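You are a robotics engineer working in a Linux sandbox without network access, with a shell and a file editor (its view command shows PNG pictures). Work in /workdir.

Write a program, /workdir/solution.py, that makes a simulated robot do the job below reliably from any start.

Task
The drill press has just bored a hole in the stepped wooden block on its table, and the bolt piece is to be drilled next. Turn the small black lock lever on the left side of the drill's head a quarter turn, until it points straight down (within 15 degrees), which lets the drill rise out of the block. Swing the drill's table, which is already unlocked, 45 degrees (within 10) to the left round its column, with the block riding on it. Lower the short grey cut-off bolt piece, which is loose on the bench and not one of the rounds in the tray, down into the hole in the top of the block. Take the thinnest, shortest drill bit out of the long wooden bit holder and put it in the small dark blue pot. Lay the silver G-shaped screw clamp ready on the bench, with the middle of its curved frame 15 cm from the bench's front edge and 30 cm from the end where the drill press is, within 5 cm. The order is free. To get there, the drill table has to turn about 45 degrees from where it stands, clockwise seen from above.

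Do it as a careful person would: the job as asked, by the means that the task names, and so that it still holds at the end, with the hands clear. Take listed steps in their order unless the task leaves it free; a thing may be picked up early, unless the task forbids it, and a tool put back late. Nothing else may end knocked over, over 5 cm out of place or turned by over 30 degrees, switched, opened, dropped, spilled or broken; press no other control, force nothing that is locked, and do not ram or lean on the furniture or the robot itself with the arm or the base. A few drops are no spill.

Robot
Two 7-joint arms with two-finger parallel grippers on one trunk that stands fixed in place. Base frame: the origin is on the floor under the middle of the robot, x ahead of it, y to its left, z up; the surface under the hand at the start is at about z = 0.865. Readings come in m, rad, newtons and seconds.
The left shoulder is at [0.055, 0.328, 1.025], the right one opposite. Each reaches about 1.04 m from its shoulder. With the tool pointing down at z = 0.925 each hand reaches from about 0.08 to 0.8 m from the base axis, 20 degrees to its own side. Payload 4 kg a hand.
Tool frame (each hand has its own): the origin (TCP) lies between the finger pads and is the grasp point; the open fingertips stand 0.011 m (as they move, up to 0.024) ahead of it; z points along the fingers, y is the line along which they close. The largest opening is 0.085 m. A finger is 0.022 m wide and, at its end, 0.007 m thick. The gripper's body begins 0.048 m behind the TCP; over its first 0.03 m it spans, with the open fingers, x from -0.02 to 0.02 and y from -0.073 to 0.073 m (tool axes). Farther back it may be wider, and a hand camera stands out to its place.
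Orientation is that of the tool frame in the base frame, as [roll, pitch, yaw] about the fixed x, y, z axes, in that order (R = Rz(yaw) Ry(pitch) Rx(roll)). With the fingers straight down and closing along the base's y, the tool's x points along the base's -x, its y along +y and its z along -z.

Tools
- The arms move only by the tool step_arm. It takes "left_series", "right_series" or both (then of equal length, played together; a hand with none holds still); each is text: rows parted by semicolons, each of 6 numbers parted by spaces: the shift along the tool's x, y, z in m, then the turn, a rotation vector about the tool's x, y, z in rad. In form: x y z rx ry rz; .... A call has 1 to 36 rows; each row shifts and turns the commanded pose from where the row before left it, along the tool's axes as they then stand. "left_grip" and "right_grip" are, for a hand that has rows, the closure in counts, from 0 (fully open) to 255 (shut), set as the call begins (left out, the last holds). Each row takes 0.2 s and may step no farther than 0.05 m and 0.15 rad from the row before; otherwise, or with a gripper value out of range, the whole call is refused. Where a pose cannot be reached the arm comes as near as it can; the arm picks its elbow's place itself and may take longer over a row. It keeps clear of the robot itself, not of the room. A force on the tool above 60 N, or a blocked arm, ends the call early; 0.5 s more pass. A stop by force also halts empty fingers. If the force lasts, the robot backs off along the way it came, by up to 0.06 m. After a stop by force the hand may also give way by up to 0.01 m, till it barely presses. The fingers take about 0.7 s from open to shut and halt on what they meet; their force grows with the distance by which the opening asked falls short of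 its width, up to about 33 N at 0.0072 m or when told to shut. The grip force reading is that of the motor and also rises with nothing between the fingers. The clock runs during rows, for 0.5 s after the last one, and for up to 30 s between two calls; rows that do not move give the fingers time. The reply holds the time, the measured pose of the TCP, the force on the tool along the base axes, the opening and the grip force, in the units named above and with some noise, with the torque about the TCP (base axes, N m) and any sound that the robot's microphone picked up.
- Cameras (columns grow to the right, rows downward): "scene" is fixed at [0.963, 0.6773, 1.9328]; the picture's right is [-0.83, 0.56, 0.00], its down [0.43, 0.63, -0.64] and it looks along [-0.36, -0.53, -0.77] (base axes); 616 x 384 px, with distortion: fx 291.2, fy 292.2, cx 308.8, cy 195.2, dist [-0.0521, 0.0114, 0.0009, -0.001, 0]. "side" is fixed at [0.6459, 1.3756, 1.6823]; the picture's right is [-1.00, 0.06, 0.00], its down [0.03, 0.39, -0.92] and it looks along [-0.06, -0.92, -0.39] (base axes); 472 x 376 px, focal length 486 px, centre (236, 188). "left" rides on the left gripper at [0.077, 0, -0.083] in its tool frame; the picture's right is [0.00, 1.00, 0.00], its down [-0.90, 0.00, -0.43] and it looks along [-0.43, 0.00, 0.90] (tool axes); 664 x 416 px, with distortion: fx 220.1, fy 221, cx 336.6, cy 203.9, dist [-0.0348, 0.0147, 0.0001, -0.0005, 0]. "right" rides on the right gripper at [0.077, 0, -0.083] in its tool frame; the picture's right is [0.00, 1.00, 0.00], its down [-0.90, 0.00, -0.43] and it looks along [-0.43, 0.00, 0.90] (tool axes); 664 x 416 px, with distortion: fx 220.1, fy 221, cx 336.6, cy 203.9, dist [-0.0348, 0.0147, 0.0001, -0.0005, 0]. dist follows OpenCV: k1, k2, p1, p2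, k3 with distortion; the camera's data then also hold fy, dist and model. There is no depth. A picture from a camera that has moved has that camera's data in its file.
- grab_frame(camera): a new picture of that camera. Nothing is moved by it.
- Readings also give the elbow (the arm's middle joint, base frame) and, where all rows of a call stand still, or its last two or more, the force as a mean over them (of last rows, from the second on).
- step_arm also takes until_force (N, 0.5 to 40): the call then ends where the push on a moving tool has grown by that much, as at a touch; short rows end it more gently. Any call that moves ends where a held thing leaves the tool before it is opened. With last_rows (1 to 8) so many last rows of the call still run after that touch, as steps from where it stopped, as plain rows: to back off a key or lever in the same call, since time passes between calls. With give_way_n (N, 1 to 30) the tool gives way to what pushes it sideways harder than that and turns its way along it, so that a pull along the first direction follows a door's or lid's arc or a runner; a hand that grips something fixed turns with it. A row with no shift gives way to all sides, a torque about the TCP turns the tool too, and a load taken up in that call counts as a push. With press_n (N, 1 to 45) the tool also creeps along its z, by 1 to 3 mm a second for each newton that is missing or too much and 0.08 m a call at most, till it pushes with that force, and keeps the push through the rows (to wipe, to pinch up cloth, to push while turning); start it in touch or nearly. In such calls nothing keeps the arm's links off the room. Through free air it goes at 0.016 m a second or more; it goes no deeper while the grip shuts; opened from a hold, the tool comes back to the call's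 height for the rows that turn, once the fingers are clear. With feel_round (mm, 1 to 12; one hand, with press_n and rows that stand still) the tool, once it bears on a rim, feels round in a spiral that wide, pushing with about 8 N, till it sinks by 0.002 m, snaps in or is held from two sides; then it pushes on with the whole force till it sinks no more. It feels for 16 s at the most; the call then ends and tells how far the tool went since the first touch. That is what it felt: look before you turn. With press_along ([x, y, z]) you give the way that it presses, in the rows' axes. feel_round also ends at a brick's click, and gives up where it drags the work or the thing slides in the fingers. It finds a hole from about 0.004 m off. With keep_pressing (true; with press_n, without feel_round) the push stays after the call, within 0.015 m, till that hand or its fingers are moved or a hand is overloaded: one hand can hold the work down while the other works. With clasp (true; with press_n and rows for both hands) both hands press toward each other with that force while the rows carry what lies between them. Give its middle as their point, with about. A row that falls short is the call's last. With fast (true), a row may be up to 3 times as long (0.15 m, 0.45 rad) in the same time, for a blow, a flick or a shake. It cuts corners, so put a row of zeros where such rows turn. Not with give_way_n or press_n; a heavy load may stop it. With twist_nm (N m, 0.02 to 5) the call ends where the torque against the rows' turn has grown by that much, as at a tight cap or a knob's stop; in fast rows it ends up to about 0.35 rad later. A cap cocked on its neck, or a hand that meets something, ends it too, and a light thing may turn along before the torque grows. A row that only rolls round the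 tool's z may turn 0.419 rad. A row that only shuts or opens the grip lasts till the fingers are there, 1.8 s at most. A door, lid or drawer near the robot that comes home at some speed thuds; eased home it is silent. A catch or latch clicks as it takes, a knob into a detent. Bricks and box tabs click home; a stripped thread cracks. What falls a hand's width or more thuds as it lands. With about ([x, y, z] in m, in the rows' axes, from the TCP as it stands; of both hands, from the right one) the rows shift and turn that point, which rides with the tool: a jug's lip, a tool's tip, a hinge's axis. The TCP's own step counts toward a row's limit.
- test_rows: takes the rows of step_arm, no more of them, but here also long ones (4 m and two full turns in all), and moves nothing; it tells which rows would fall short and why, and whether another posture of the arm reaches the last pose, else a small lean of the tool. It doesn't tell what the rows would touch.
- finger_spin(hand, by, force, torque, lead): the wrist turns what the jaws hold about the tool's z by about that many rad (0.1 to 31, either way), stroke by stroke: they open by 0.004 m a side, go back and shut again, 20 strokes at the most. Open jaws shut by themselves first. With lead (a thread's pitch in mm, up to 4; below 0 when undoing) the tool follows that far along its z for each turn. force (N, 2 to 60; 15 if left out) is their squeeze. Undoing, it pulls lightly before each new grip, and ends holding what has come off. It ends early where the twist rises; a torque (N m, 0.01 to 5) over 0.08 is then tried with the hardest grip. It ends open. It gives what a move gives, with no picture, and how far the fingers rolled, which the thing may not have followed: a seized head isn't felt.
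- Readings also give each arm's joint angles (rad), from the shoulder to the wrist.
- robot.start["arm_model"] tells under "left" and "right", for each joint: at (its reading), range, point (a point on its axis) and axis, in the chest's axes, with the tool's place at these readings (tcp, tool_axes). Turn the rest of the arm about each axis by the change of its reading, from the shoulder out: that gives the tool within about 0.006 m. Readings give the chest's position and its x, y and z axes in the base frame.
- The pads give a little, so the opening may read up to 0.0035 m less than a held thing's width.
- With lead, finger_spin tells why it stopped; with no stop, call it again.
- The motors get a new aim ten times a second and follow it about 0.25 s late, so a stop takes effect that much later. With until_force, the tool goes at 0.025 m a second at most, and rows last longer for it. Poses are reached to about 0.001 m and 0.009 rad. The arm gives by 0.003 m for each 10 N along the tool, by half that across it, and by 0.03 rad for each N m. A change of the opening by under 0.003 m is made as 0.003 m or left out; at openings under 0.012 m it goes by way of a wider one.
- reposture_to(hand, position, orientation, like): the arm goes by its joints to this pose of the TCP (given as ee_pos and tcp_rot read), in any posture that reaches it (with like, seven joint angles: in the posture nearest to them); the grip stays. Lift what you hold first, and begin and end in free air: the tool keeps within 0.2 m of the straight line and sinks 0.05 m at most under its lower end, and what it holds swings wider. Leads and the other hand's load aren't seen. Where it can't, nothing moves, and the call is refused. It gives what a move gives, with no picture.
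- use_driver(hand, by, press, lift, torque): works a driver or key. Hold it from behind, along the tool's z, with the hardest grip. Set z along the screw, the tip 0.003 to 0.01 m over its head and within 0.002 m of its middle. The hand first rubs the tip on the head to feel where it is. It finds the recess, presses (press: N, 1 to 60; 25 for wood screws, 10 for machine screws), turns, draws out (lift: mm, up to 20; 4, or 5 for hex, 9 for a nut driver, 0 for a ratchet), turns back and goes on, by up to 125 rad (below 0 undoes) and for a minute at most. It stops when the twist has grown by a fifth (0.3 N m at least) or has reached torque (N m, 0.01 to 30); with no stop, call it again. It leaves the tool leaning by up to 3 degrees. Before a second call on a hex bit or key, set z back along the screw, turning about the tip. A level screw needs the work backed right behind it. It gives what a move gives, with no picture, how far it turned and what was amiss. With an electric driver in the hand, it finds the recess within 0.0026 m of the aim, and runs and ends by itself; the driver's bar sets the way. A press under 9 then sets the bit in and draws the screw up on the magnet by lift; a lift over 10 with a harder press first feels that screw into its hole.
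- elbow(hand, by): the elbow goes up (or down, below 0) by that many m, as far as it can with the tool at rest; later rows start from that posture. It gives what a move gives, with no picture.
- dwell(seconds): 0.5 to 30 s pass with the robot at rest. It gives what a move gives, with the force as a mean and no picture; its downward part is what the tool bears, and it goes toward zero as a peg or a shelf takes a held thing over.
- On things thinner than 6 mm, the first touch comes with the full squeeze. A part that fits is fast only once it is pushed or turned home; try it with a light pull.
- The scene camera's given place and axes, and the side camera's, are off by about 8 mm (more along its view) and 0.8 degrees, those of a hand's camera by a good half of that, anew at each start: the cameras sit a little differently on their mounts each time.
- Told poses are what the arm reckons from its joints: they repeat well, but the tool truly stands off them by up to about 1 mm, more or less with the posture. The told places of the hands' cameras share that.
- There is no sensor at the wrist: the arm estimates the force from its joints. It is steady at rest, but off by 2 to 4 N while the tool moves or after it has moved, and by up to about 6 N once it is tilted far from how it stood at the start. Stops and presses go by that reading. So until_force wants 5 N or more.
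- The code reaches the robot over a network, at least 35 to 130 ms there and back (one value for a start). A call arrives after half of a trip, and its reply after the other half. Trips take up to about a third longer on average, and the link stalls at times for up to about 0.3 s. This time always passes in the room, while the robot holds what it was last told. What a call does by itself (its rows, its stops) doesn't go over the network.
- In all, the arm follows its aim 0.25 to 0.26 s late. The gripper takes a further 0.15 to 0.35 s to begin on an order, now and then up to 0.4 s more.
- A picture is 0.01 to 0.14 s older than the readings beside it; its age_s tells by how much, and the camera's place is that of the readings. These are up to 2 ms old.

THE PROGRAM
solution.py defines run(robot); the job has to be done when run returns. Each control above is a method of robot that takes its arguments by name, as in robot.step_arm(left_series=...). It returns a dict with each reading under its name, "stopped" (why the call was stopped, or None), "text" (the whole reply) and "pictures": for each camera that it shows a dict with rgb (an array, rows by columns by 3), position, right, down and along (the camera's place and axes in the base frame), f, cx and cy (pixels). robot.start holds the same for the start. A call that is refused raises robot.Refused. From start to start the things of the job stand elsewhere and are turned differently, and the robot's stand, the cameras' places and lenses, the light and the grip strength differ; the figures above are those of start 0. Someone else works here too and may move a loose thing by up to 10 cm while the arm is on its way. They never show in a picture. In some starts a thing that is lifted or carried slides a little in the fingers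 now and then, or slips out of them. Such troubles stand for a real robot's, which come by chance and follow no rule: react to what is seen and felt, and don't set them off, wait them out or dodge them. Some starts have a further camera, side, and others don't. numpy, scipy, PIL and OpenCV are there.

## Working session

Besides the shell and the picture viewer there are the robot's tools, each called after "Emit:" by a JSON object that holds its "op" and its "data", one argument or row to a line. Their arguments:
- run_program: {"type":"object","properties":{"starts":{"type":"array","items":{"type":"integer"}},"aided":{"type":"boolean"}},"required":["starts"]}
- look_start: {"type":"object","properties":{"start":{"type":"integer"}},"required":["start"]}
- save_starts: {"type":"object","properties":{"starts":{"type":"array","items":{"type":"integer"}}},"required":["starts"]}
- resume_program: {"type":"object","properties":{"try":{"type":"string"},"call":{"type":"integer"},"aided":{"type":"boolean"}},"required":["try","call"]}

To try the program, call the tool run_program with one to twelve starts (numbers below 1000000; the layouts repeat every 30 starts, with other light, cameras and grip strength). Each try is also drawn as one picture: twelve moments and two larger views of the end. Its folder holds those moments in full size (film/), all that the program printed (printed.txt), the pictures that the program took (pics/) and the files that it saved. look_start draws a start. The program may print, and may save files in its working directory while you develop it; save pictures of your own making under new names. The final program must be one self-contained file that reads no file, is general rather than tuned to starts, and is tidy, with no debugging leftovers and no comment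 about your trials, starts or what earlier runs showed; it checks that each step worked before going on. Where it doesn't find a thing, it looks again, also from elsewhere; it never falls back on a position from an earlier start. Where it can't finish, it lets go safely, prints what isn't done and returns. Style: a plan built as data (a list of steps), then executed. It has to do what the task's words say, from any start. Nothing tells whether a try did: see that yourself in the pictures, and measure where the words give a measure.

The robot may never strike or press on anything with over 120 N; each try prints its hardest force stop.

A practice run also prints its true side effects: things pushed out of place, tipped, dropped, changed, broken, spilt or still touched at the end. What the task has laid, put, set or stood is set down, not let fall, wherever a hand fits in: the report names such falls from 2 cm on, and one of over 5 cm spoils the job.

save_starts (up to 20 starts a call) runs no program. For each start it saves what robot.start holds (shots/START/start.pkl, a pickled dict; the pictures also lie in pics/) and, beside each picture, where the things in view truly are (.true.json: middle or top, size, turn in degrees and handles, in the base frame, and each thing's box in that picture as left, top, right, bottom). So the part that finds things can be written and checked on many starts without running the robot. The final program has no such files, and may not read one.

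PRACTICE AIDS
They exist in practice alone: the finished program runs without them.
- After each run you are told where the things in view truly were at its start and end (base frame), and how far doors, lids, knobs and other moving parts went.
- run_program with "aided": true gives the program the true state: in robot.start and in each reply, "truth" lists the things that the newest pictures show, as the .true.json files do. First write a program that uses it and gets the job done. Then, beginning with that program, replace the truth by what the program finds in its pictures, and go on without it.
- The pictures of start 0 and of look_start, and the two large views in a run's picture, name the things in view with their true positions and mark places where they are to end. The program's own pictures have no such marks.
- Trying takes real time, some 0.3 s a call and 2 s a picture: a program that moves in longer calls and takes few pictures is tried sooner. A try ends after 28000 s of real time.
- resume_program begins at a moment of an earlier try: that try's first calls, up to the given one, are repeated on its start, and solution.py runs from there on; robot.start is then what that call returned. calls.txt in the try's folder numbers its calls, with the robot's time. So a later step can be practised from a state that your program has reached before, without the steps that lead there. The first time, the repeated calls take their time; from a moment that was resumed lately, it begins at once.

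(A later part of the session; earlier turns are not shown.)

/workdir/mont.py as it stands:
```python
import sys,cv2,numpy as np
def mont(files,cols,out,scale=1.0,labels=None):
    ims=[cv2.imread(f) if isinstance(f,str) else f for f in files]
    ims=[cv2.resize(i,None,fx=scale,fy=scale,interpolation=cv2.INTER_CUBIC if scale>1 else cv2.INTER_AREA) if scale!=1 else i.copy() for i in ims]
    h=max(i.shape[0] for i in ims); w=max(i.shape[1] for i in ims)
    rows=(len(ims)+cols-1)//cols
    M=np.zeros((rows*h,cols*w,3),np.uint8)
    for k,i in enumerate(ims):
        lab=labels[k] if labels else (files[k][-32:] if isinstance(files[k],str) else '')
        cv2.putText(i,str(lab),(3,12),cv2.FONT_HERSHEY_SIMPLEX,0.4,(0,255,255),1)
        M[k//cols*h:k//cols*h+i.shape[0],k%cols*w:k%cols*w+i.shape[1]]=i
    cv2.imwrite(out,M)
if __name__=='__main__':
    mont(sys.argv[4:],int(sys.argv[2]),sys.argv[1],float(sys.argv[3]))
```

```bash
cd /workdir && python3 vf.py 060 && cat p8*.py && cat p5*.py
```

```text
# ---------------------------------------------------------------- the plan

SEARCH_COST = 3  # the further tries that a step loses by a long search in vain


@dataclass(eq=False)
class Step:
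    """What is to be done, how, what tells that it is done, which steps come first, and how often it may be tried."""
    name: str
    do: object
    is_done: object
    needs: tuple = ()
    tries: int = 4


def plan(job):
    return [
        Step("find the bench", job.find_bench, lambda: "bench" in job.at, tries=2),
        Step("find the things", job.survey, lambda: "bolt" in job.at, ("find the bench",), 2),
        Step("turn the lock lever down", job.turn_lever, job.lever_is_down, ("find the things",)),
        Step("have the bolt within reach", job.free_bolt, job.bolt_is_free, ("turn the lock lever down",), 12),
        Step("swing the table", job.swing_table, job.table_is_swung, ("turn the lock lever down",), 6),
        Step("lower the bolt into the hole", job.insert_bolt, job.bolt_is_in, ("swing the table",), 7),
        Step("put the bit in the pot", job.move_bit, job.bit_is_in, ("find the things",), 10),
        Step("lay the clamp ready", job.lay_clamp, job.clamp_is_laid, ("find the things",), 8),
        Step("get the hands clear", job.clear_hands, job.hands_are_clear, ("find the bench",)),
    ]


def execute(steps, recover):
    """Keep doing the first step that is open and may be tried; give the names of those that stay open."""
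    while True:
        undone = [step.name for step in steps if not step.is_done()]
        ready = [step for step in steps if step.name in undone and step.tries > 0 and not set(step.needs) & set(undone)]
        if not ready:
            return undone
        step = ready[0]
        step.tries -= 1
        try:
            step.do()
        except Exception as trouble:
            print(f"{step.name}: {trouble}")
            if isinstance(trouble, Lost):
                step.tries -= SEARCH_COST
            with suppress(Exception):
                recover()


def run(robot):
    job = Job(robot)
    undone = execute(plan(job), job.recover)
    print(f"Not done: {'; '.join(undone)}." if undone else "The job is done.")


# ---------------------------------------------------------------- the things on the bench

# The bench's frame stands at its front corner by the drill, with x toward the wall and y along its front edge.
BENCH_SIZE = (0.9, 1.44)
BENCH = Kind([("bright_wood", 2, rectangle((0.003, 0.003), (0.015, 0.6), 0, 0.006)),
              ("bright_wood", -2, rectangle((-0.015, 0.003), (-0.003, 0.6), 0, 0.006)),
              ("bright_wood", 2, rectangle((0.003, 0.003), (0.3, 0.015), 0, 0.006)),
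              ("bright_wood", -2, rectangle((0.003, -0.015), (0.3, -0.003), 0, 0.006))],
             None, (0.6,), 0.005, range(-20, 21, 2))


def bench_room(frame):
    """The bench, the layers over it that small things and larger tools take up, and the wall with its lamp."""
    depth, length = BENCH_SIZE
    layers = {"bench": 0.0, "clutter": 0.035, "tools": 0.075}
    room = {name: [Solid(frame, (0, 0, -1), (depth, length, height))] for name, height in layers.items()}
    room["wall"] = [Solid(frame, (depth, -2, -1), (2, 3, 2)), Solid(frame, (depth - 0.14, 0.85, 0), (2, 3, 2)),
                    Solid(frame, (0.1, -2, 0.76), (2, 3, 2))]
    return room


def drill_foot(frame):
    """The base plate and the column, in a frame at the column's foot that is turned like the bench's."""
    return [Solid(frame, (-0.235, -0.087, 0), (0.056, 0.087, 0.031), 0.02), rod(frame, 0.023, 0, 0.4)]


def drill_table(frame):
    """The table, in a frame at the column's foot that turns with it."""
    return [Solid(frame, (-0.216, -0.082, 0.111), (-0.047, 0.082, 0.122))]


def drill_head(frame):
    """The head, its belt cover, spring cap and lever hub, and the column, in a frame at the lock lever's pivot."""
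    return [Solid(frame, (-0.046, -0.105, -0.007), (0.184, -0.021, 0.085), 0.008),
            Solid(frame, (-0.045, -0.126, 0.091), (0.334, 0.0, 0.146), 0.038),
            rod(frame.moved((0.049, 0, 0.028), 90, 90), 0.023, -0.019, -0.005),
            rod(frame.moved(yaw=90, lean=90), 0.0075, -0.018, 0.009),
            rod(frame.moved(COLUMN_FROM_LEVER), 0.023, 0.2, 0.385)]


def drill_fittings(frame):
    """The buttons, cover knob, feed handles, motor, chuck and drill, and the air above, in the head's frame."""
    return [Solid(frame, (-0.062, -0.105, -0.007), (0, -0.028, 0.09)),
            Solid(frame, (0.095, 0, 0.11), (0.125, 0.03, 0.145)),
            Solid(frame, (-0.085, -0.195, -0.13), (0.18, -0.105, 0.19)),
            rod(frame.moved((0.272, -0.063, 0)), 0.06, -0.08, 0.09),
            rod(frame.moved(QUILL_FROM_LEVER), 0.022, -0.15, 0), rod(frame.moved(QUILL_FROM_LEVER), 0.005, -0.22, 0),
            Solid(frame, (-0.045, -0.195, 0.146), (0.334, 0, 0.6))]


def lock_lever(frame, angle):
    """The lever, in the head's frame, when it is turned down from level by this angle."""
    along = frame.moved(yaw=180, lean=90 + angle)
    return [rod(along, 0.007, 0.028, 0.06), rod(along, 0.0035, 0.006, 0.028)]


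def block(frame):
    """The stepped block, in a frame at the mouth of its hole."""
    return [Solid(frame, (-0.025, -0.079, -0.046), (0.025, 0.092, -0.024)),
            Solid(frame, (-0.025, -0.029, -0.024), (0.025, 0.032, 0))]


COLUMN_FROM_LEVER = np.array([0.142, -0.063, -0.405])
QUILL_FROM_LEVER = np.array([0.012, -0.063, 0])
BLOCK_TOP = 0.168
HOLE = [("dark_spots", 1, np.vstack([circle(0.0015, 0, 6), circle(0.0037, 0)])),
        ("dark_spots", -1, circle(0.0066, 0, 24))]
DRILL = Kind([("steel", 1.5, rectangle((-0.225, -0.06), (0.045, 0.07), 0.015, 0.01)),
              ("steel", 2.5, stroke([(-0.227, -0.06), (-0.227, 0.074), (0.04, 0.078)], 0.015)),
              ("steel", -3, stroke([(-0.252, -0.07), (-0.252, 0.102), (0.04, 0.102)], 0.015)),
              ("steel", -1, stroke([(-0.265, -0.07), (-0.265, 0.115), (0.04, 0.115)], 0.015))],
             lambda frame: drill_foot(frame) + drill_table(frame), (0.6, 0.25), 0.006, range(-30, 31, 3))

# The holder's frame stands under its thinnest bit. Its row of bits runs along -y: slot, width and length.
BITS = ((0, 0.003, 0.061), (1, 0.004, 0.075), (2, 0.005, 0.086), (3, 0.006, 0.093), (4, 0.007, 0.109),
        (5, 0.008, 0.117), (7, 0.010, 0.133), (8, 0.011, 0.142))
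BIT_FOOT, BIT_SPACING = 0.008, 0.034


def holder(frame):
    """The holder, and the bits that stay in it."""
    bits = [rod(frame.moved((0, -BIT_SPACING * slot, BIT_FOOT)), width / 2, 0.023, length)
            for slot, width, length in BITS[1:]]
    return [Solid(frame, (-0.027, -0.297, 0), (0.027, 0.025, 0.031)), *bits]


HOLDER = Kind([("red", 3, rectangle((-0.025, -0.29), (0.025, 0.02), 0.015, 0.005)),
               ("red", -2, stroke([(0.045, 0.04), (0.045, -0.312), (-0.045, -0.312), (-0.045, 0.04),
                                   (0.045, 0.04)], 0.015)),
               ("red", -0.5, rectangle((-0.02, 0.033), (0.02, 0.05), 0.015)),
               ("red", -0.5, rectangle((-0.02, -0.322), (0.02, -0.305), 0.015))],
              lambda frame: holder(frame)[:1], (0.4, 0.2), 0.006, range(-90, 90, 5))
BIT_RADIUS, BIT_LENGTH = BITS[0][1] / 2, BITS[0][2]
BIT = Kind([], lambda frame: [rod(frame, BIT_RADIUS, 0.027, BIT_LENGTH), *holder(frame.moved((0, 0, -BIT_FOOT)))],
           (0.29, 0.25), 0.0015)

POT_RADIUS, POT_HEIGHT, POT_FLOOR = 0.026, 0.05, 0.007
POT = Kind([("steel", 3, np.vstack([circle(0.008, 0.05, 6), circle(0.019, 0.05)])),
            ("blue", -1.5, circle(0.015, 0.05)), ("steel", -3, circle(0.04, 0.035, 24)),
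            ("blue", -1.5, circle(0.045, 0.025)), ("blue", 2, circle(0.024, 0.005))],
           lambda frame: [rod(frame, POT_RADIUS, 0, POT_HEIGHT)], (0.3, 0.48), 0.004)

BOLT_RADIUS, BOLT_LENGTH = 0.00475, 0.027
BOLT = SmallRod([("metal", 3, circle(0.002, BOLT_LENGTH, 6)), ("metal", -2, circle(0.010, BOLT_LENGTH)),
                 ("metal", -1, circle(0.018, BOLT_LENGTH)), ("metal", -1, circle(0.012, 0))],
                lambda frame: [rod(frame, BOLT_RADIUS, 0, BOLT_LENGTH)], (0.75, 0.38, 0.5), 0.002)

# The clamp's frame stands in the middle of its G, with x toward the spine and the screw's handle toward -y.
CLAMP_BOW = [(-0.04, -0.067), (-0.02, -0.069), (0.015, -0.072), (0.034, -0.06), (0.039, -0.03),
             (0.039, 0.03), (0.034, 0.06), (0.015, 0.072), (-0.02, 0.069), (-0.04, 0.065)]
CLAMP_SCREW = [(-0.037, -0.01), (-0.037, -0.15)]
CLAMP = Kind([("steel", 1.5, stroke(CLAMP_BOW, 0.016)), ("steel", 1, stroke(CLAMP_SCREW, 0.016)),
              ("steel", 1, stroke([(0.029, -0.055), (0.029, 0.055), (0.046, 0.04), (0.046, -0.04)], 0.016)),
              ("steel", -1.5, stroke([(-0.02, -0.051), (0.018, -0.051), (0.018, 0.051), (-0.04, 0.051)], 0.016)),
              ("steel", -1.5, stroke([(-0.02, -0.088), (0.025, -0.088), (0.058, -0.05), (0.058, 0.05), (0.025, 0.088),
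                                      (-0.04, 0.086)], 0.016)),
              ("steel", -0.5, stroke([(-0.05, -0.09), (-0.05, -0.135), (-0.024, -0.135), (-0.024, -0.09)], 0.016))],
             None, (0.6,), 0.004, range(-180, 180, 5))


def clamp(frame):
    return [Solid(frame, (-0.048, -0.08, 0), (0.05, 0.08, 0.025), 0.015),
            Solid(frame, (-0.045, -0.16, 0), (-0.03, 0, 0.02)),
            Solid(frame, (-0.078, -0.156, 0), (0.003, -0.144, 0.02))]


def fallen_rod(radius, length, least, spacing, step):
    """The kind of a rod that lies flat. Its frame stands under its middle, with x along it."""
    half = length / 2
    pattern = [("odd", 1, rectangle((0.002 - half, -0.4 * radius), (half - 0.002, 0.4 * radius), radius, 0.002)),
               ("odd", -1, border(half + 0.005, radius + 0.005, radius, 0.002)),
               ("odd", -0.3, rectangle((half + 0.004, -radius / 2), (half + 0.007, radius / 2), radius)),
               ("odd", -0.3, rectangle((-half - 0.004, -radius / 2), (-half - 0.007, radius / 2), radius))]
    return SmallRod(pattern, lambda frame: [rod(frame.moved((0, 0, radius), lean=90), radius, -half, half)],
                    least, spacing, range(0, 180, step), True)


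KINDS = {  # as a thing is at first, and as it is once it has fallen over
    "holder": [HOLDER], "clamp": [CLAMP], "pot": [POT],
    "bolt": [BOLT, fallen_rod(BOLT_RADIUS, BOLT_LENGTH, (0.8, 0.38, 0.7), 0.002, 12)],
    "bit": [BIT, fallen_rod(BIT_RADIUS, BIT_LENGTH, (0.75, 0.35, 0.65), 0.0012, 4)]}
SHAPES = {"drill": lambda frame: drill_foot(frame) + [rod(frame, 0.04, 0, 0.16)],
          "table": lambda frame: drill_table(frame) + [Solid(frame, (-0.14, -0.03, 0.085), (0.09, 0.03, 0.12))],
          "head": lambda frame: drill_head(frame) + drill_fittings(frame),
          "bit": lambda frame: [rod(frame, BIT_RADIUS, 0, BIT_LENGTH)],
          "block": block, "holder": holder, "clamp": clamp, "pot": POT.solids, "bolt": BOLT.solids}


def rod_balls(radius, length, foot, pitch):
    return np.array([[*(foot + along * UP @ aim(0, pitch)), radius] for along in np.arange(radius, length, 0.008)])


def upright_hold(name, radius, length, pad, height, pitch, cost):
    """The hold on an upright rod whose axis passes through this point of the pads at this height over its foot."""
    foot = np.array(pad) - height * UP @ aim(0, pitch)
    grasps = [(np.zeros(3), azimuth, 0, 0) for azimuth in range(0, 360, 12)]
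    return Hold(name, 2 * radius, foot, pitch, rod_balls(radius, length, foot, pitch), grasps, cost)


def fallen_hold(name, radius, length, skews, pinch, pitch, cost, pace=PACE):
    """The hold on a lying rod that the fingertips' lower corners pinch this far from its nearer end, the foot.

    Lowering the wrist raises the rod toward upright. The fingers may come down askew; they turn the rod as they shut.
    """
    corner = np.array([0.011 if pitch >= 90 else -0.011, 0, fingertip_reach(2 * radius)])
    foot = corner + (radius * UP - pinch * heading(0)) @ aim(0, pitch)
    grasps = [((length / 2 - pinch) * heading(end) + pinch * heading(end + skew) + radius * UP,
               end + skew + 180, 90, abs(skew) / 15) for end, skew in product((0, 180), skews)]
    return Hold(name, 2 * radius, foot, pitch - 90, rod_balls(radius, length, foot, pitch - 90), grasps, cost, pace)


def clamp_hold(point, width, azimuth, pitch, cost):
    """The hold across the clamp's frame at this point, with the hand leaning along it."""
    axes = aim(azimuth, pitch)
    place = np.array([*point, 0.004 + 0.011 * np.cos(np.radians(pitch))]) - 0.023 * axes[:, 2]
    outline = np.vstack([stroke(CLAMP_BOW, 0.015, 0.025), stroke(CLAMP_SCREW, 0.015, 0.025)])
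    balls = np.c_[(outline - place) @ axes, np.full(len(outline), 0.012)]
    return Hold("clamp", width, -place @ axes, pitch, balls, [(np.zeros(3), azimuth, 0, 0)], cost + (90 - pitch) / 40)


HOLDS = {  # as in KINDS
    "bolt": [[upright_hold("bolt", BOLT_RADIUS, BOLT_LENGTH, (-0.0082, 0, 0.0221), 0.0118, *choice)
              for choice in ((50, 0), (40, 0.8), (62, 0.8), (76, 1.6))],
             [fallen_hold("bolt", BOLT_RADIUS, BOLT_LENGTH, (0, 20, -20, 40, -40), *choice)
              for choice in ((0.031, 90, 0), (0.03, 97, 0.5), (0.01, 75, 0.5), (0.012, 60, 0.5), (0.0135, 46, 1))]],
    "bit": [[upright_hold("bit", BIT_RADIUS, BIT_LENGTH, (-0.006, 0, 0.019), 0.052, *choice)
             for choice in ((42, 0), (30, 0.5), (20, 1))],
            [fallen_hold("bit", BIT_RADIUS, BIT_LENGTH, (0, 10, -10, 20, -20), 0.031, pitch, 0, 0.006)
             for pitch in (54, 46, 38)]],
    "clamp": [[clamp_hold(point, width, along + flip, pitch, cost)
               for point, width, along, cost in (((0.037, -0.02), 0.025, 90, 0), ((0.037, 0.005), 0.025, 90, 1),
                                                 ((0.037, 0.025), 0.025, 90, 2), ((-0.002, -0.071), 0.019, 0, 4))
               for pitch in (90, 75, 60) for flip in (0, 180)]]}
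```

View /workdir/v.png

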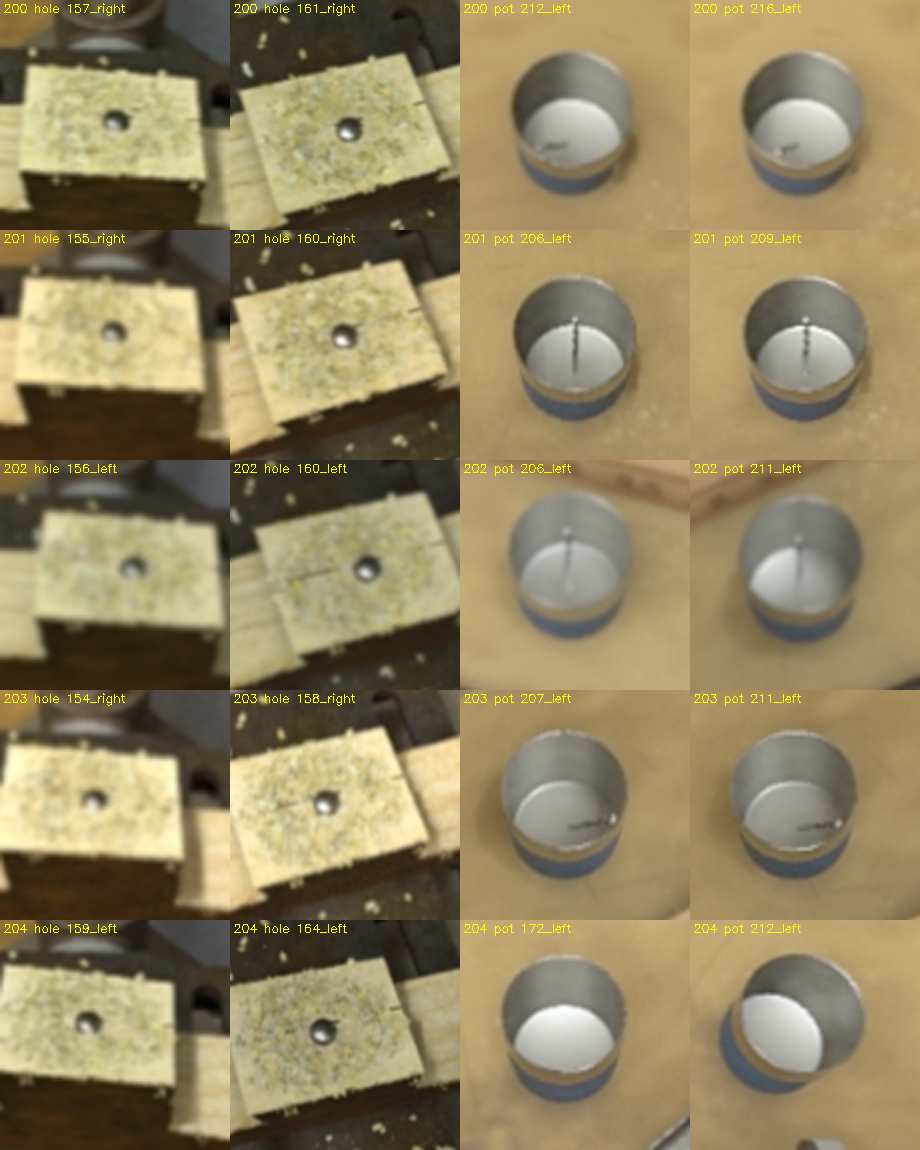

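```bash
cd /workdir && cat p1*.py
```

```text
# ---------------------------------------------------------------- arms

FULL_OPENING = 0.085
PACE = 0.035
CAMERA_PLACE = np.array([0.077, 0.0, -0.083])
CAMERA_TILT = 25.5
HAND_BALLS = np.array([  # x, y, z in tool axes, radius
    [0, 0, -0.080, 0.034], [0, 0, -0.112, 0.041], [0, 0, -0.150, 0.044], [0, 0, -0.195, 0.048],
    [0, 0, -0.250, 0.060], [0.086, 0.006, -0.098, 0.022], [0.086, -0.006, -0.098, 0.022],
    [0.062, 0.026, -0.152, 0.028], [0.062, -0.026, -0.152, 0.028],
    [-0.036, 0.010, -0.097, 0.021], [-0.036, -0.010, -0.097, 0.021],
    [-0.036, 0.010, -0.117, 0.021], [-0.036, -0.010, -0.117, 0.021]])
FINGER_BALLS, LINK_BALLS = 6, 10
DETOURS = ((0, 0, 0), (0.08, 0.02, 0), (0.18, 0.05, 0), (0, 0.12, 0), (0.08, 0.24, 0), (0, 0, 0.1))  # up, home, back


def fingertip_reach(opening):
    """How far the fingertips stand ahead of the TCP."""
    return 0.024 - 0.013 * (opening / FULL_OPENING) ** 2


def hand_balls(opening):
    """Balls that cover the hand, those of the fingers first."""
    half, tip = opening / 2, fingertip_reach(opening)
    finger = np.array([[0, half + 0.003, tip - 0.010, 0.011], [0, half + 0.005, tip - 0.028, 0.012],
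                       [0, half + 0.016, tip - 0.050, 0.019], [0, 0.044 + 0.25 * half, -0.064, 0.022]])
    both = np.stack([finger, finger * [1, -1, 1, 1]], 1).reshape(-1, 4)
    return np.vstack([both, HAND_BALLS])


class Chain:
    """Kinematics of one arm, for many postures at a time."""

    def __init__(self, start, hand):
        model = start["arm_model"][hand]
        origin, axes = np.array(start["chest position"]), np.array(start["chest axes"])
        self.at = np.array(model["at"])
        self.low, self.high = np.array(model["range"]).T
        self.points = origin + np.array(model["point"] + [model["tcp"]]) @ axes
        self.axes = unit(np.array(model["axis"]) @ axes)
        self.tool = Rotation.from_matrix((np.array(model["tool_axes"]) @ axes).T).as_matrix()
        self.cross = np.array([np.cross(axis, -np.eye(3)) for axis in self.axes])
        lengths = norm(np.diff(self.points, axis=0))
        self.arm_length, self.hand_length = lengths[1:5].sum(), lengths[5:].sum()

    def slack(self, place, axes):
        """How much farther the wrist could be from the shoulder than it is in this pose."""
        return self.arm_length - norm(place - self.hand_length * axes[..., 2] - self.points[1])

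    def forward(self, q):
        """Points on the joints' axes and the TCP, the joints' axes, and the tool's axes."""
        change = np.atleast_2d(q) - self.at
        rotation = np.tile(np.eye(3), (len(change), 1, 1))
        points, axes = [np.tile(self.points[0], (len(change), 1))], []
        for i, cross in enumerate(self.cross):
            angle = change[:, i, None, None]
            axes.append(rotation @ self.axes[i])
            rotation = rotation @ (np.eye(3) + np.sin(angle) * cross + (1 - np.cos(angle)) * (cross @ cross))
            points.append(points[-1] + rotation @ (self.points[i + 1] - self.points[i]))
        return np.stack(points, 1), np.stack(axes, 1), rotation @ self.tool

    def solve(self, place, axes, q, rounds):
        """Least-norm inverse kinematics from the postures q; also gives what is left to go."""
        for done in range(rounds + 1):
            points, joint_axes, tool = self.forward(q)
            swing = Rotation.from_matrix(axes @ np.swapaxes(tool, 1, 2)).as_rotvec()
            error = np.hstack([place - points[:, 7], 0.3 * swing])
            if done == rounds:
                return q, norm(error)
            rates = np.concatenate([np.cross(joint_axes, points[:, 7:] - points[:, :7]), 0.3 * joint_axes], 2)
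            damping = (2e-5 + 0.1 * norm(error) ** 2)[:, None, None] * np.eye(6)
            step = rates @ np.linalg.solve(np.swapaxes(rates, 1, 2) @ rates + damping, error[..., None])
            q = np.clip(q + step[..., 0], self.low + 0.04, self.high - 0.04)

    def follow(self, q, place, axes, steps):
        """Postures along straight tool paths from q to these poses, and whether they get there."""
        points, _, tool = self.forward(q)
        swing = turn_between(tool, axes)
        path, reached = [], np.ones(len(q), bool)
        for part in np.linspace(0, 1, steps + 1)[1:]:
            q, left = self.solve(points[:, 7] + part * (place - points[:, 7]), tool @ turn(part * swing), q, 4)
            reached &= (left < 0.001) & (np.delete(np.minimum(q - self.low, self.high - q), 3, 1).min(1) > 0.06)
            path.append(q)
        return np.stack(path, 1), reached

    def balls(self, q, opening):
        """Centres and radii of balls that cover the hand and the moving links."""
        points, axes, tool = self.forward(q)
        hand = hand_balls(opening)
        shoulder, elbow, wrist = points[:, 1], points[:, 3], points[:, 5]
        links = [(wrist + side * 0.025 * axes[:, 5], 0.058) for side in (-1, 1)]
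        links += [(wrist + part * (elbow - wrist), 0.065) for part in (0.25, 0.5, 0.75)]
        links += [(elbow + side * 0.025 * axes[:, 3], 0.07) for side in (-1, 1)]
        links += [(elbow + part * (shoulder - elbow), 0.07) for part in (0.2, 0.4, 0.6)]
        centres = points[:, 7:] + hand[:, :3] @ np.swapaxes(tool, 1, 2)
        return (np.concatenate([centres, np.stack([c for c, _ in links], 1)], 1),
                np.r_[hand[:, 3], [r for _, r in links]])


@dataclass
class Way:
    """One way to do a move: a first pose, further poses joined by straight lines, and a cost."""
    poses: list
    cost: float = 0.0
    note: object = None


@dataclass(eq=False)
class Hold:
    """How a thing sits in the fingers. Its foot and the balls that cover it are given in the tool's axes.

    The thing stands as it should when the hand has this pitch. Each of the grasps that give this
    hold is the foot's place and the hand's azimuth in the thing's own frame, the hand's tilt, and a cost.
    The pace is the longest row by which the thing may be carried.
    """
    name: str
    width: float
    foot: np.ndarray
    pitch: float
    balls: np.ndarray
    grasps: list
    cost: float = 0.0
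    pace: float = PACE

    opening = property(lambda self: self.width + 0.022)  # of the fingers, as they come to take the thing
    can_stand = property(lambda self: self.pitch >= 0)  # whether the hand stays over the thing's foot when it stands

    def pose(self, point, azimuth, tilt=0.0):
        """The tool's pose that has the thing's foot at this point."""
        axes = aim(azimuth, self.pitch + tilt)
        return point - axes @ self.foot, axes


@dataclass
class Limits:
    """The fingers' opening along a way, what they and their load may touch, what they hold, the least gap,
    the poses that the arm should be able to go on to, and whether the other arm is out of the way by then."""
    opening: float = None
    touch: tuple = ()
    hold: Hold = None
    margin: float = 0.004
    onward: tuple = ()
    alone: bool = False


class Arm:
    """One arm: plans postures that keep clear of the room's solids, and carries them out."""

    def __init__(self, cell, hand):
        self.cell, self.hand = cell, hand
        self.chain = Chain(cell.robot.start, hand)
        self.side = 1.0 if hand == "left" else -1.0
        self.shoulder = self.chain.points[1]
        self.hold = None
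        self.random = np.random.default_rng(0)
        self.mount = Mount()

    def read(self, name):
        return np.array(self.cell.reading[f"{self.hand}_{name}"], float)

    q = property(lambda self: self.read("joint angles"))
    place = property(lambda self: self.read("ee_pos"))
    axes = property(lambda self: Rotation.from_euler("xyz", self.read("tcp_rot")).as_matrix())
    opening = property(lambda self: float(self.read("grip_width")))
    other = property(lambda self: self.cell.arms[HANDS[self.hand == "left"]])
    foot = property(lambda self: self.place + self.axes @ self.hold.foot)
    has_slipped = property(lambda self: self.hold is not None and self.opening < self.hold.width / 2)

    def clearance(self, q, limits=Limits()):
        """Least gap between the arm in these postures and the room or the other arm."""
        shape, q = q.shape[:-1], q.reshape(-1, 7)
        hold = limits.hold or self.hold
        load = hold.balls if hold else np.zeros((0, 4))
        centres, radii = self.chain.balls(q, self.opening if limits.opening is None else limits.opening)
        points, _, tool = self.chain.forward(q)
        centres = np.concatenate([points[:, 7:] + load[:, :3] @ np.swapaxes(tool, 1, 2), centres], 1)
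        radii = np.r_[load[:, 3], radii]
        parts = {name: slice(len(load) + FINGER_BALLS, None) for name in limits.touch}
        parts.update({"tools": slice(-LINK_BALLS, None), self.hand: slice(2 - LINK_BALLS)})
        gap = np.full(len(q), 0.1)
        for name, solids in self.cell.room.items():
            part = parts.get(name, slice(None))
            for solid in solids:
                gap = np.minimum(gap, (solid.distance(centres[:, part]) - radii[part]).min(1))
        for centre, radius in () if limits.alone else self.other.body():
            gap = np.minimum(gap, (norm(centres - centre) - radii).min(1) - radius - 0.02)
        return gap.reshape(shape)

    def body(self):
        centres, radii = self.chain.balls(self.q, self.opening)
        return list(zip(centres[0], radii))

    def strain(self, path):
        """Cost of paths for nearing the joints' ends, a straight wrist or a twisted arm."""
        room = np.minimum(path - self.chain.low, self.chain.high - path)
        room[..., 3] = np.minimum(3 * (path[..., 3] - self.chain.low[3]), 2 * (self.chain.high[3] - path[..., 3]))
        cost = 4 * np.maximum(0.4 - room, 0).sum(-1) + np.maximum(0.25 - np.abs(path[..., 5]), 0)
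        cost += 0.08 * (path[..., [0, 2, 4, 6]] ** 2).sum(-1)
        return cost.max(1) + 0.3 * np.abs(np.diff(path, axis=1, prepend=path[:, :1])).max((1, 2))

    def seeds(self, places):
        """Random elbow-up postures that face these places."""
        q = np.array([0, 0.5, 0, 1.6, 0, 0.4, 0]) + self.random.normal(size=(len(places), 7)) * [
            0.4, 0.3, 0.7, 0.2, 0.9, 0.8, 1.0]
        q[:, 0] += np.radians(bearing(places - self.shoulder)) * self.chain.axes[0, 2]
        return np.clip(q, self.chain.low + 0.1, self.chain.high - 0.1)

    def trace(self, q, courses):
        """Postures along straight lines from each of q through its own list of poses, and whether they get there."""
        path, good = np.broadcast_to(q, (len(courses), 7))[:, None], np.ones(len(courses), bool)
        for poses in zip(*courses):
            places, axes = map(np.array, zip(*poses))
            points, _, tool = self.chain.forward(path[:, -1])
            swings = norm(turn_between(tool, axes))
            length = max(norm(places - points[:, 7]).max() / 0.025, swings.max() / 0.12)
            leg, reached = self.chain.follow(path[:, -1], places, axes, int(min(length, 22)) + 1)
            path, good = np.concatenate([path, leg], 1), good & reached & (swings < 2.7)
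        return path, good

    def price(self, q, ways, limits):
        """What it costs to go each way from its own first posture; infinite where it can't be done."""
        path, good = self.trace(q, [way.poses[1:] for way in ways])
        gap = np.full(len(ways), -1.0)
        if good.any():
            gap[good] = self.clearance(path[good], limits).min(1)
        cost = self.strain(path) + 60 * np.maximum(0.025 - gap, 0) + [way.cost for way in ways]
        good = gap > limits.margin
        if limits.onward and good.any():
            ahead, gets_there = self.trace(path[good, -1], [limits.onward] * good.sum())
            cost[good] += np.where(gets_there, 0.3 * self.strain(ahead), 4)
        return np.where(good, cost, np.inf)

    def rate(self, ways, limits):
        """For each way that this arm can go, in whatever posture, its cost, itself and its first posture."""
        tries = int(np.clip(400 // len(ways), 6, 40))
        places, axes = (np.repeat(part, tries, 0) for part in zip(*(way.poses[0] for way in ways)))
        q = self.seeds(places)
        q[::tries] = self.q
        q, left = self.chain.solve(places, axes, q, 25)
        which, q = np.flatnonzero(left < 0.001) // tries, q[left < 0.001]
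        if not len(q):
            return []
        cost = self.price(q, [ways[k] for k in which], limits) + 0.25 * np.abs(q - self.q).max(1)
        best = {}
        for i in np.argsort(cost)[:np.isfinite(cost).sum()]:
            best.setdefault(which[i], (float(cost[i]), ways[which[i]], q[i]))
        return list(best.values())

    def rank(self, ways, limits):
        """The few best ways, rated."""
        ways = [way for way in ways if all(self.chain.slack(*pose) > 0 for pose in way.poses)]
        ways, best = sorted(ways, key=lambda way: way.cost), []
        for first in range(0, len(ways), 50):
            if best and best[0][0] < ways[first].cost + 0.6:
                break
            best = sorted(best + self.rate(ways[first:first + 50], limits), key=lambda rated: rated[0])[:6]
        return best

    def detours(self, pose):
        """The pose itself, then poses above it, nearer to the shoulder and back along the fingers."""
        place, axes = pose
        home = unit(at_height(self.shoulder - place, 0))
        return [(place + up * UP + back * home - out * axes[:, 2], axes) for up, back, out in DETOURS]

    def keeps_clear(self, path, margin):
        """Whether paths keep this gap, or near their ends as much of it as they can; also gives their gaps."""
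        gap = self.clearance(path)
        tcp = self.chain.forward(path.reshape(-1, 7))[0][:, 7].reshape(len(path), -1, 3)
        ramps = [gap[:, [end]] + 0.2 * norm(tcp - tcp[:, [end]]) - 0.003 for end in (0, -1)]
        return (gap >= np.minimum(margin, np.minimum(*ramps))).all(1), gap

    def trip(self, ways, limits, detours):
        """The cheapest clear course of straight lines from here into one of the ways: its cost, poses and way."""
        trips = [([leave, enter, way.poses[0]], way) for way in ways for leave, enter in
                 product(self.detours((self.place, self.axes))[:detours], self.detours(way.poses[0])[:detours])]
        lead, good = self.trace(self.q, [course for course, _ in trips])
        trips, lead = [trip for trip, reached in zip(trips, good) if reached], lead[good]
        if not trips:
            return np.inf, None, None
        clear, gap = self.keeps_clear(lead, 0.012)
        length = [norm(np.diff([self.place] + [place for place, _ in course], axis=0)).sum() for course, _ in trips]
        cost = self.price(lead[:, -1], [way for _, way in trips], limits) + 0.3 * self.strain(lead)
        cost += np.array(length) + 40 * np.maximum(np.minimum(gap[:, [0, -1]].min(1), 0.04) - gap.min(1), 0)
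        cost[~clear] = np.inf
        return cost.min(), *trips[cost.argmin()]

    def swing_is_clear(self, first, second):
        """Whether the joints can run straight from one posture to another."""
        parts = np.linspace(0, 1, int(np.abs(second - first).max() / 0.05) + 3)[:, None]
        path = first + parts * (second - first)
        tcp = self.chain.forward(path)[0][:, 7]
        return (norm(tcp - tcp[0] - parts * (tcp[-1] - tcp[0])).max() < 0.16
                and tcp[:, 2].min() > min(tcp[0, 2], tcp[-1, 2]) - 0.035 and self.keeps_clear(path[None], 0.07)[0][0])

    def route(self, goal):
        """Postures that lead from here to the goal by clear swings of the joints, or none."""
        here = self.q
        if self.swing_is_clear(here, goal):
            return [goal]
        parts = self.random.uniform(size=(1200, 1))
        spread = self.random.normal(size=(1200, 7)) * self.random.uniform(0.1, 0.7, (1200, 1))
        stops = np.clip(here + parts * (goal - here) + spread, self.chain.low + 0.2, self.chain.high - 0.2)
        nodes = np.vstack([here, goal, stops[self.clearance(stops) > 0.085][:100]])
        lengths = norm(nodes[:, None] - nodes) + 0.8
        checked = set()
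        for _ in range(400):
            before = dijkstra(lengths, indices=1, return_predecessors=True)[1]
            if before[0] < 0:
                break
            chain = [0]
            while chain[-1] != 1:
                chain.append(before[chain[-1]])
            for a, b in zip(chain, chain[1:]):
                if (a, b) not in checked and not self.swing_is_clear(nodes[a], nodes[b]):
                    lengths[a, b] = lengths[b, a] = 0
                    break
                checked.add((a, b))
            else:
                return list(nodes[chain[1:]])
        return []

    def swing(self, posture):
        """Go to a posture by the joints; False if the robot refuses."""
        points, _, tool = self.chain.forward(posture)
        orientation = Rotation.from_matrix(tool[0]).as_euler("xyz")
        try:
            reply = self.cell.call("reposture_to", hand=self.hand, position=points[0, 7].tolist(),
                                   orientation=orientation.tolist(), like=posture.tolist())
        except self.cell.robot.Refused:
            return False
        if reply["stopped"]:
            raise Trouble(f"the {self.hand} arm was stopped: {reply['stopped']}")
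        return True

    def reposture(self, ways, limits):
        """Draw back into free air, and there swing the joints to a posture that suits one of the ways."""
        exits = self.detours((self.place, self.axes))
        path, good = self.trace(self.q, [[pose] for pose in exits])
        clear, gap = self.keeps_clear(path, 0.012)
        self.glide(exits[np.where(good & clear, gap[:, -1], -1).argmax()], contact=True)
        entries = [Way([pose, *way.poses], way.cost) for way in ways for pose in self.detours(way.poses[0])[1:]]
        postures = [(cost - 30 * self.clearance(q[None])[0], q) for cost, _, q in self.rank(entries, limits)]
        for _, posture in sorted(postures, key=lambda pair: pair[0])[:3]:
            stops = self.route(posture)
            if stops and all(self.swing(stop) for stop in stops):
                return

    def reach(self, ways, limits):
        """Go to the first pose of the best of these ways that can be got to, and give that way."""
        for leeway in (6.0 if self.hold else 2.5, 6.0, 30.0, 30.0):
            ranked = self.rank(ways, limits)
            if not ranked:
                continue
            best = [way for _, way, _ in ranked]
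            for detours, extra in ((1, 1.2), (len(DETOURS), leeway)):
                cost, course, way = self.trip(best, limits, detours)
                if cost < ranked[0][0] + extra:
                    with suppress(NoWay):
                        for pose in course:
                            if pose is course[-1] or norm(pose[0] - self.place) > 0.004:
                                self.glide(pose)
                        return way
                    break
            else:
                self.reposture(best, limits)
        raise NoWay(f"the {self.hand} arm finds no clear way")

    def step(self, rows, opening=None, **options):
        options[f"{self.hand}_series"] = ";".join(" ".join(f"{v:.5f}" for v in row) for row in rows)
        if opening is not None:
            options[f"{self.hand}_grip"] = int(round(255 * np.clip(1 - opening / FULL_OPENING, 0, 1)))
        return self.cell.call("step_arm", **options)

    def glide(self, *poses, pace=PACE, contact=False, **options):
        """Move the tool in straight lines through the poses, by at most pace in a row; True if nothing stopped it.

        Unless contact is expected, falling short of the last pose is trouble.
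        """
        place, axes, rows = self.place, self.axes, []
        pace = min(pace, self.hold.pace) if self.hold else pace
        for goal, goal_axes in poses:
            swing = turn_between(axes, goal_axes)
            count = int(max(norm(goal - place) / pace, norm(swing) / min(0.13, 5 * pace))) + 1
            rows += [np.r_[(goal - place) @ axes @ turn(swing * k / count), swing] / count for k in range(count)]
            place, axes = goal, goal_axes
        for first in range(0, len(rows), 36):
            stopped = self.step(rows[first:first + 36], **options)["stopped"]
            if stopped:
                break
        if self.hold and "left the tool" in (stopped or ""):
            return self.glide(poses[-1], pace=pace, contact=contact, **options)
        if not contact and (norm(self.place - place) > 0.012 or norm(turn_between(self.axes, axes)) > 0.08):
            raise Trouble(f"the {self.hand} arm was stopped: {stopped}") if stopped else NoWay("a pose is out of reach")
        return not stopped

    def shift(self, by, **options):
        return self.glide((self.place + by, self.axes), contact=True, **options)

    def feel(self, pose, force, pace=0.004):
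        """Move slowly to a pose, or till something is touched; gives how far the tool still is from it."""
        self.glide(pose, pace=pace, contact=True, until_force=force)
        return norm(self.place - pose[0])

    def grip(self, opening):
        """Set the fingers' opening, and give the opening that they come to."""
        if abs(self.opening - opening) > 0.002 or not opening:
            self.step([np.zeros(6)], opening)
        return self.opening

    def look(self):
        """A new picture from this hand's camera."""
        self.cell.call("dwell", seconds=0.5)
        picture = self.cell.call("grab_frame", camera=self.hand)["pictures"][self.hand]
        shot = Shot(picture, self.mount, (self.place, self.axes), self.opening, self.other.body())
        self.mount.add(shot)
        return shot

    def observe(self, ways):
        self.reach(ways, VIEWING)
        if not self.hold:
            self.grip(FULL_OPENING)
        return self.look()


VIEWING = Limits(FULL_OPENING, margin=0.02)


def vantages(target, distance, azimuth, pitch, leeway=1.0):
    """Ways to get a hand's camera to see the target from about this distance, along about this direction."""
    ways = []
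    for scale, aside, steeper in product((1, 0.85, 1.2, 1.45), (0, -15, 15, -35, 35, -60, 60), (0, -12, 12, 25)):
        sight = azimuth + leeway * aside, pitch + leeway * steeper
        axes = aim(sight[0], sight[1] - CAMERA_TILT + 6)
        camera = target - scale * distance * aim(*sight)[:, 2]
        cost = 4 * abs(scale - 1) + abs(aside) / 30 + abs(steeper) / 14
        ways.append(Way([(camera - axes @ CAMERA_PLACE, axes)], cost))
    return ways
```

```bash
cd /workdir && cat p2*.py && cat t51.py && cat runs/060_start204/printed.txt && ls runs/060_start204 runs/060_start204/film
```

```text
class Cell:
    """The robot, its newest readings, and the solids that its arms keep clear of."""

    def __init__(self, robot):
        self.robot = robot
        self.reading = robot.start
        self.arms = {hand: Arm(self, hand) for hand in HANDS}
        self.parked = set()
        self.room = {hand: [rod(Frame(at_height(arm.chain.points[0], 0)), 0.06, 0, arm.shoulder[2] + 0.06)]
                     for hand, arm in self.arms.items()}
        trunk = Frame(np.zeros(3))
        self.room["mast"] = [rod(trunk.moved((-0.02, 0, 0)), 0.045, 0, 1.8),
                             Solid(trunk, (-0.13, -0.13, 1.56), (0.16, 0.13, 1.85))]

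    def call(self, control, **arguments):
        reply = getattr(self.robot, control)(**arguments)
        if "t" in reply:
            self.reading = reply
        for arm in self.arms.values():
            if arm.has_slipped:
                raise Trouble(f"the {arm.hold.name} slipped out of the fingers")
        return reply

    def park(self, arm):
        """Get an arm out to its own side, clear of the bench and of the other arm's work."""
        if arm not in self.parked:
            poses = [(arm.shoulder + out * heading(arm.side * swing) + 0.15 * UP, aim(arm.side * azimuth, pitch))
                     for out, swing, azimuth, pitch in product((0.45, 0.55), (45, 55), (-10, 20, 50), (45, 70))]
            arm.reach([Way([pose]) for pose in poses], Limits(margin=0.03))
            self.parked.add(arm)

    def use(self, arm):
        """Make room for an arm to work."""
        self.park(arm.other)
        self.parked.discard(arm)
        return arm

    def cheapest(self, plans):
        """The arm and the key of the plan that suit each other best, or None.

        A plan lists pairs of ways and limits. While an arm holds something, the other one is not asked.
        """
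        best, least = None, np.inf
        arms = sorted(self.arms.values(), key=lambda arm: arm in self.parked)
        arms = [arm for arm in arms if arm.hold] or arms
        for (key, plan), arm in product(plans.items(), arms):
            cost = 0.6 * (arm in self.parked)
            for ways, limits in plan:
                may_win = any(cost + way.cost < least for way in ways)
                ranked = arm.rank(ways, replace(limits, alone=True)) if may_win else []
                cost += ranked[0][0] if ranked else np.inf
            if cost < least:
                best, least = (arm, key), cost
        return best

    def choose(self, *plan):
        """Make room for the arm that suits a plan best, and give it."""
        best = self.cheapest({None: plan})
        if not best:
            raise NoWay("neither arm finds a clear way")
        return self.use(best[0])

    def observe(self, *views):
        """A picture from each view that can be got to, by one hand if it can do them all."""
        best = self.cheapest({None: [(ways, VIEWING) for ways in views]})
        shots = []
        for ways in views:
            with suppress(NoWay):
                shots.append((self.use(best[0]) if best else self.choose((ways, VIEWING))).observe(ways))
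        if not shots:
            raise NoWay("neither hand gets to a place to look from")
        return shots
import sys,importlib.util,tr
from dv import *
spec=importlib.util.spec_from_file_location('old','/workdir/old/final_048.py'); old=importlib.util.module_from_spec(spec); sys.modules['old']=old; spec.loader.exec_module(old)
import dv
class R:
    def __init__(s,n): s.start=tr.start(n)
def mk(M,n):
    T=tr.truth(n); j=M.Job(R(n)); B=j.at['bench']=M.Frame(np.array([0.2,-0.38,0.865])+shift_of(n)); j.cell.room.update(M.bench_room(B)); d=B.moved((0.581,0.08,0))
    j.note('drill',d); j.note('table',d); j.note_head(d); j.note_block_under_drill(); j.note('holder',B.moved((0.71,0.816,0)))
    j.note('pot',M.Frame(at_height(T['dip pot']['centre'],0.865))); j.note('clamp',M.Frame(at_height(T['rusty screw clamp']['centre'],0.865),T['rusty screw clamp']['yaw']+90))
    j.at['bit']=j.at['holder']; j.cell.parked.add(j.cell.arms['right']); return j
def best(M,j,holds):
    out=[]
    for h in holds:
        ways,lim=j.potting(h); r=j.cell.arms['left'].rank(ways,replace(lim,alone=True))
        if not r: out.append('-'); continue
        p,ax=r[0][1].poses[-1]; foot=p+ax@h.foot; sh=ax@(UP@aim(0,h.pitch))
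        out.append('%.1f h%.0f t%.0f'%(r[0][0],(foot[2]-0.872)*1e3,np.degrees(np.arccos(sh[2]))))
    return ' | '.join(out)
for n in map(int,sys.argv[1:]):
    a,b=mk(old,n),mk(dv,n)
    print(n,b.at['pot'].origin[:2].round(2),'OLD',best(old,a,old.HOLDS['bit'][0]),' NEW',best(dv,b,HOLDS['bit'][0]),' FALLEN',best(dv,b,HOLDS['bit'][1]),flush=True)
put the bit in the pot: the bit slipped out of the fingers
put the bit in the pot: neither arm finds a clear way to the bit
put the bit in the pot: neither arm finds a clear way to the bit
put the bit in the pot: neither arm finds a clear way to the bit
put the bit in the pot: neither arm finds a clear way to the bit
put the bit in the pot: neither arm finds a clear way to the bit
put the bit in the pot: neither arm finds a clear way to the bit
put the bit in the pot: neither arm finds a clear way to the bit
put the bit in the pot: neither arm finds a clear way to the bit
put the bit in the pot: neither arm finds a clear way to the bit
Not done: put the bit in the pot.
runs/060_start204:
calls.txt
film
film.png
pics
printed.txt
solution.py

runs/060_start204/film:
00_0s.png
01_33s.png
02_59s.png
03_103s.png
04_142s.png
05_181s.png
06_223s.png
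07_285s.png
08_355s.png
09_438s.png
10_544s.png
11_654s.png
```

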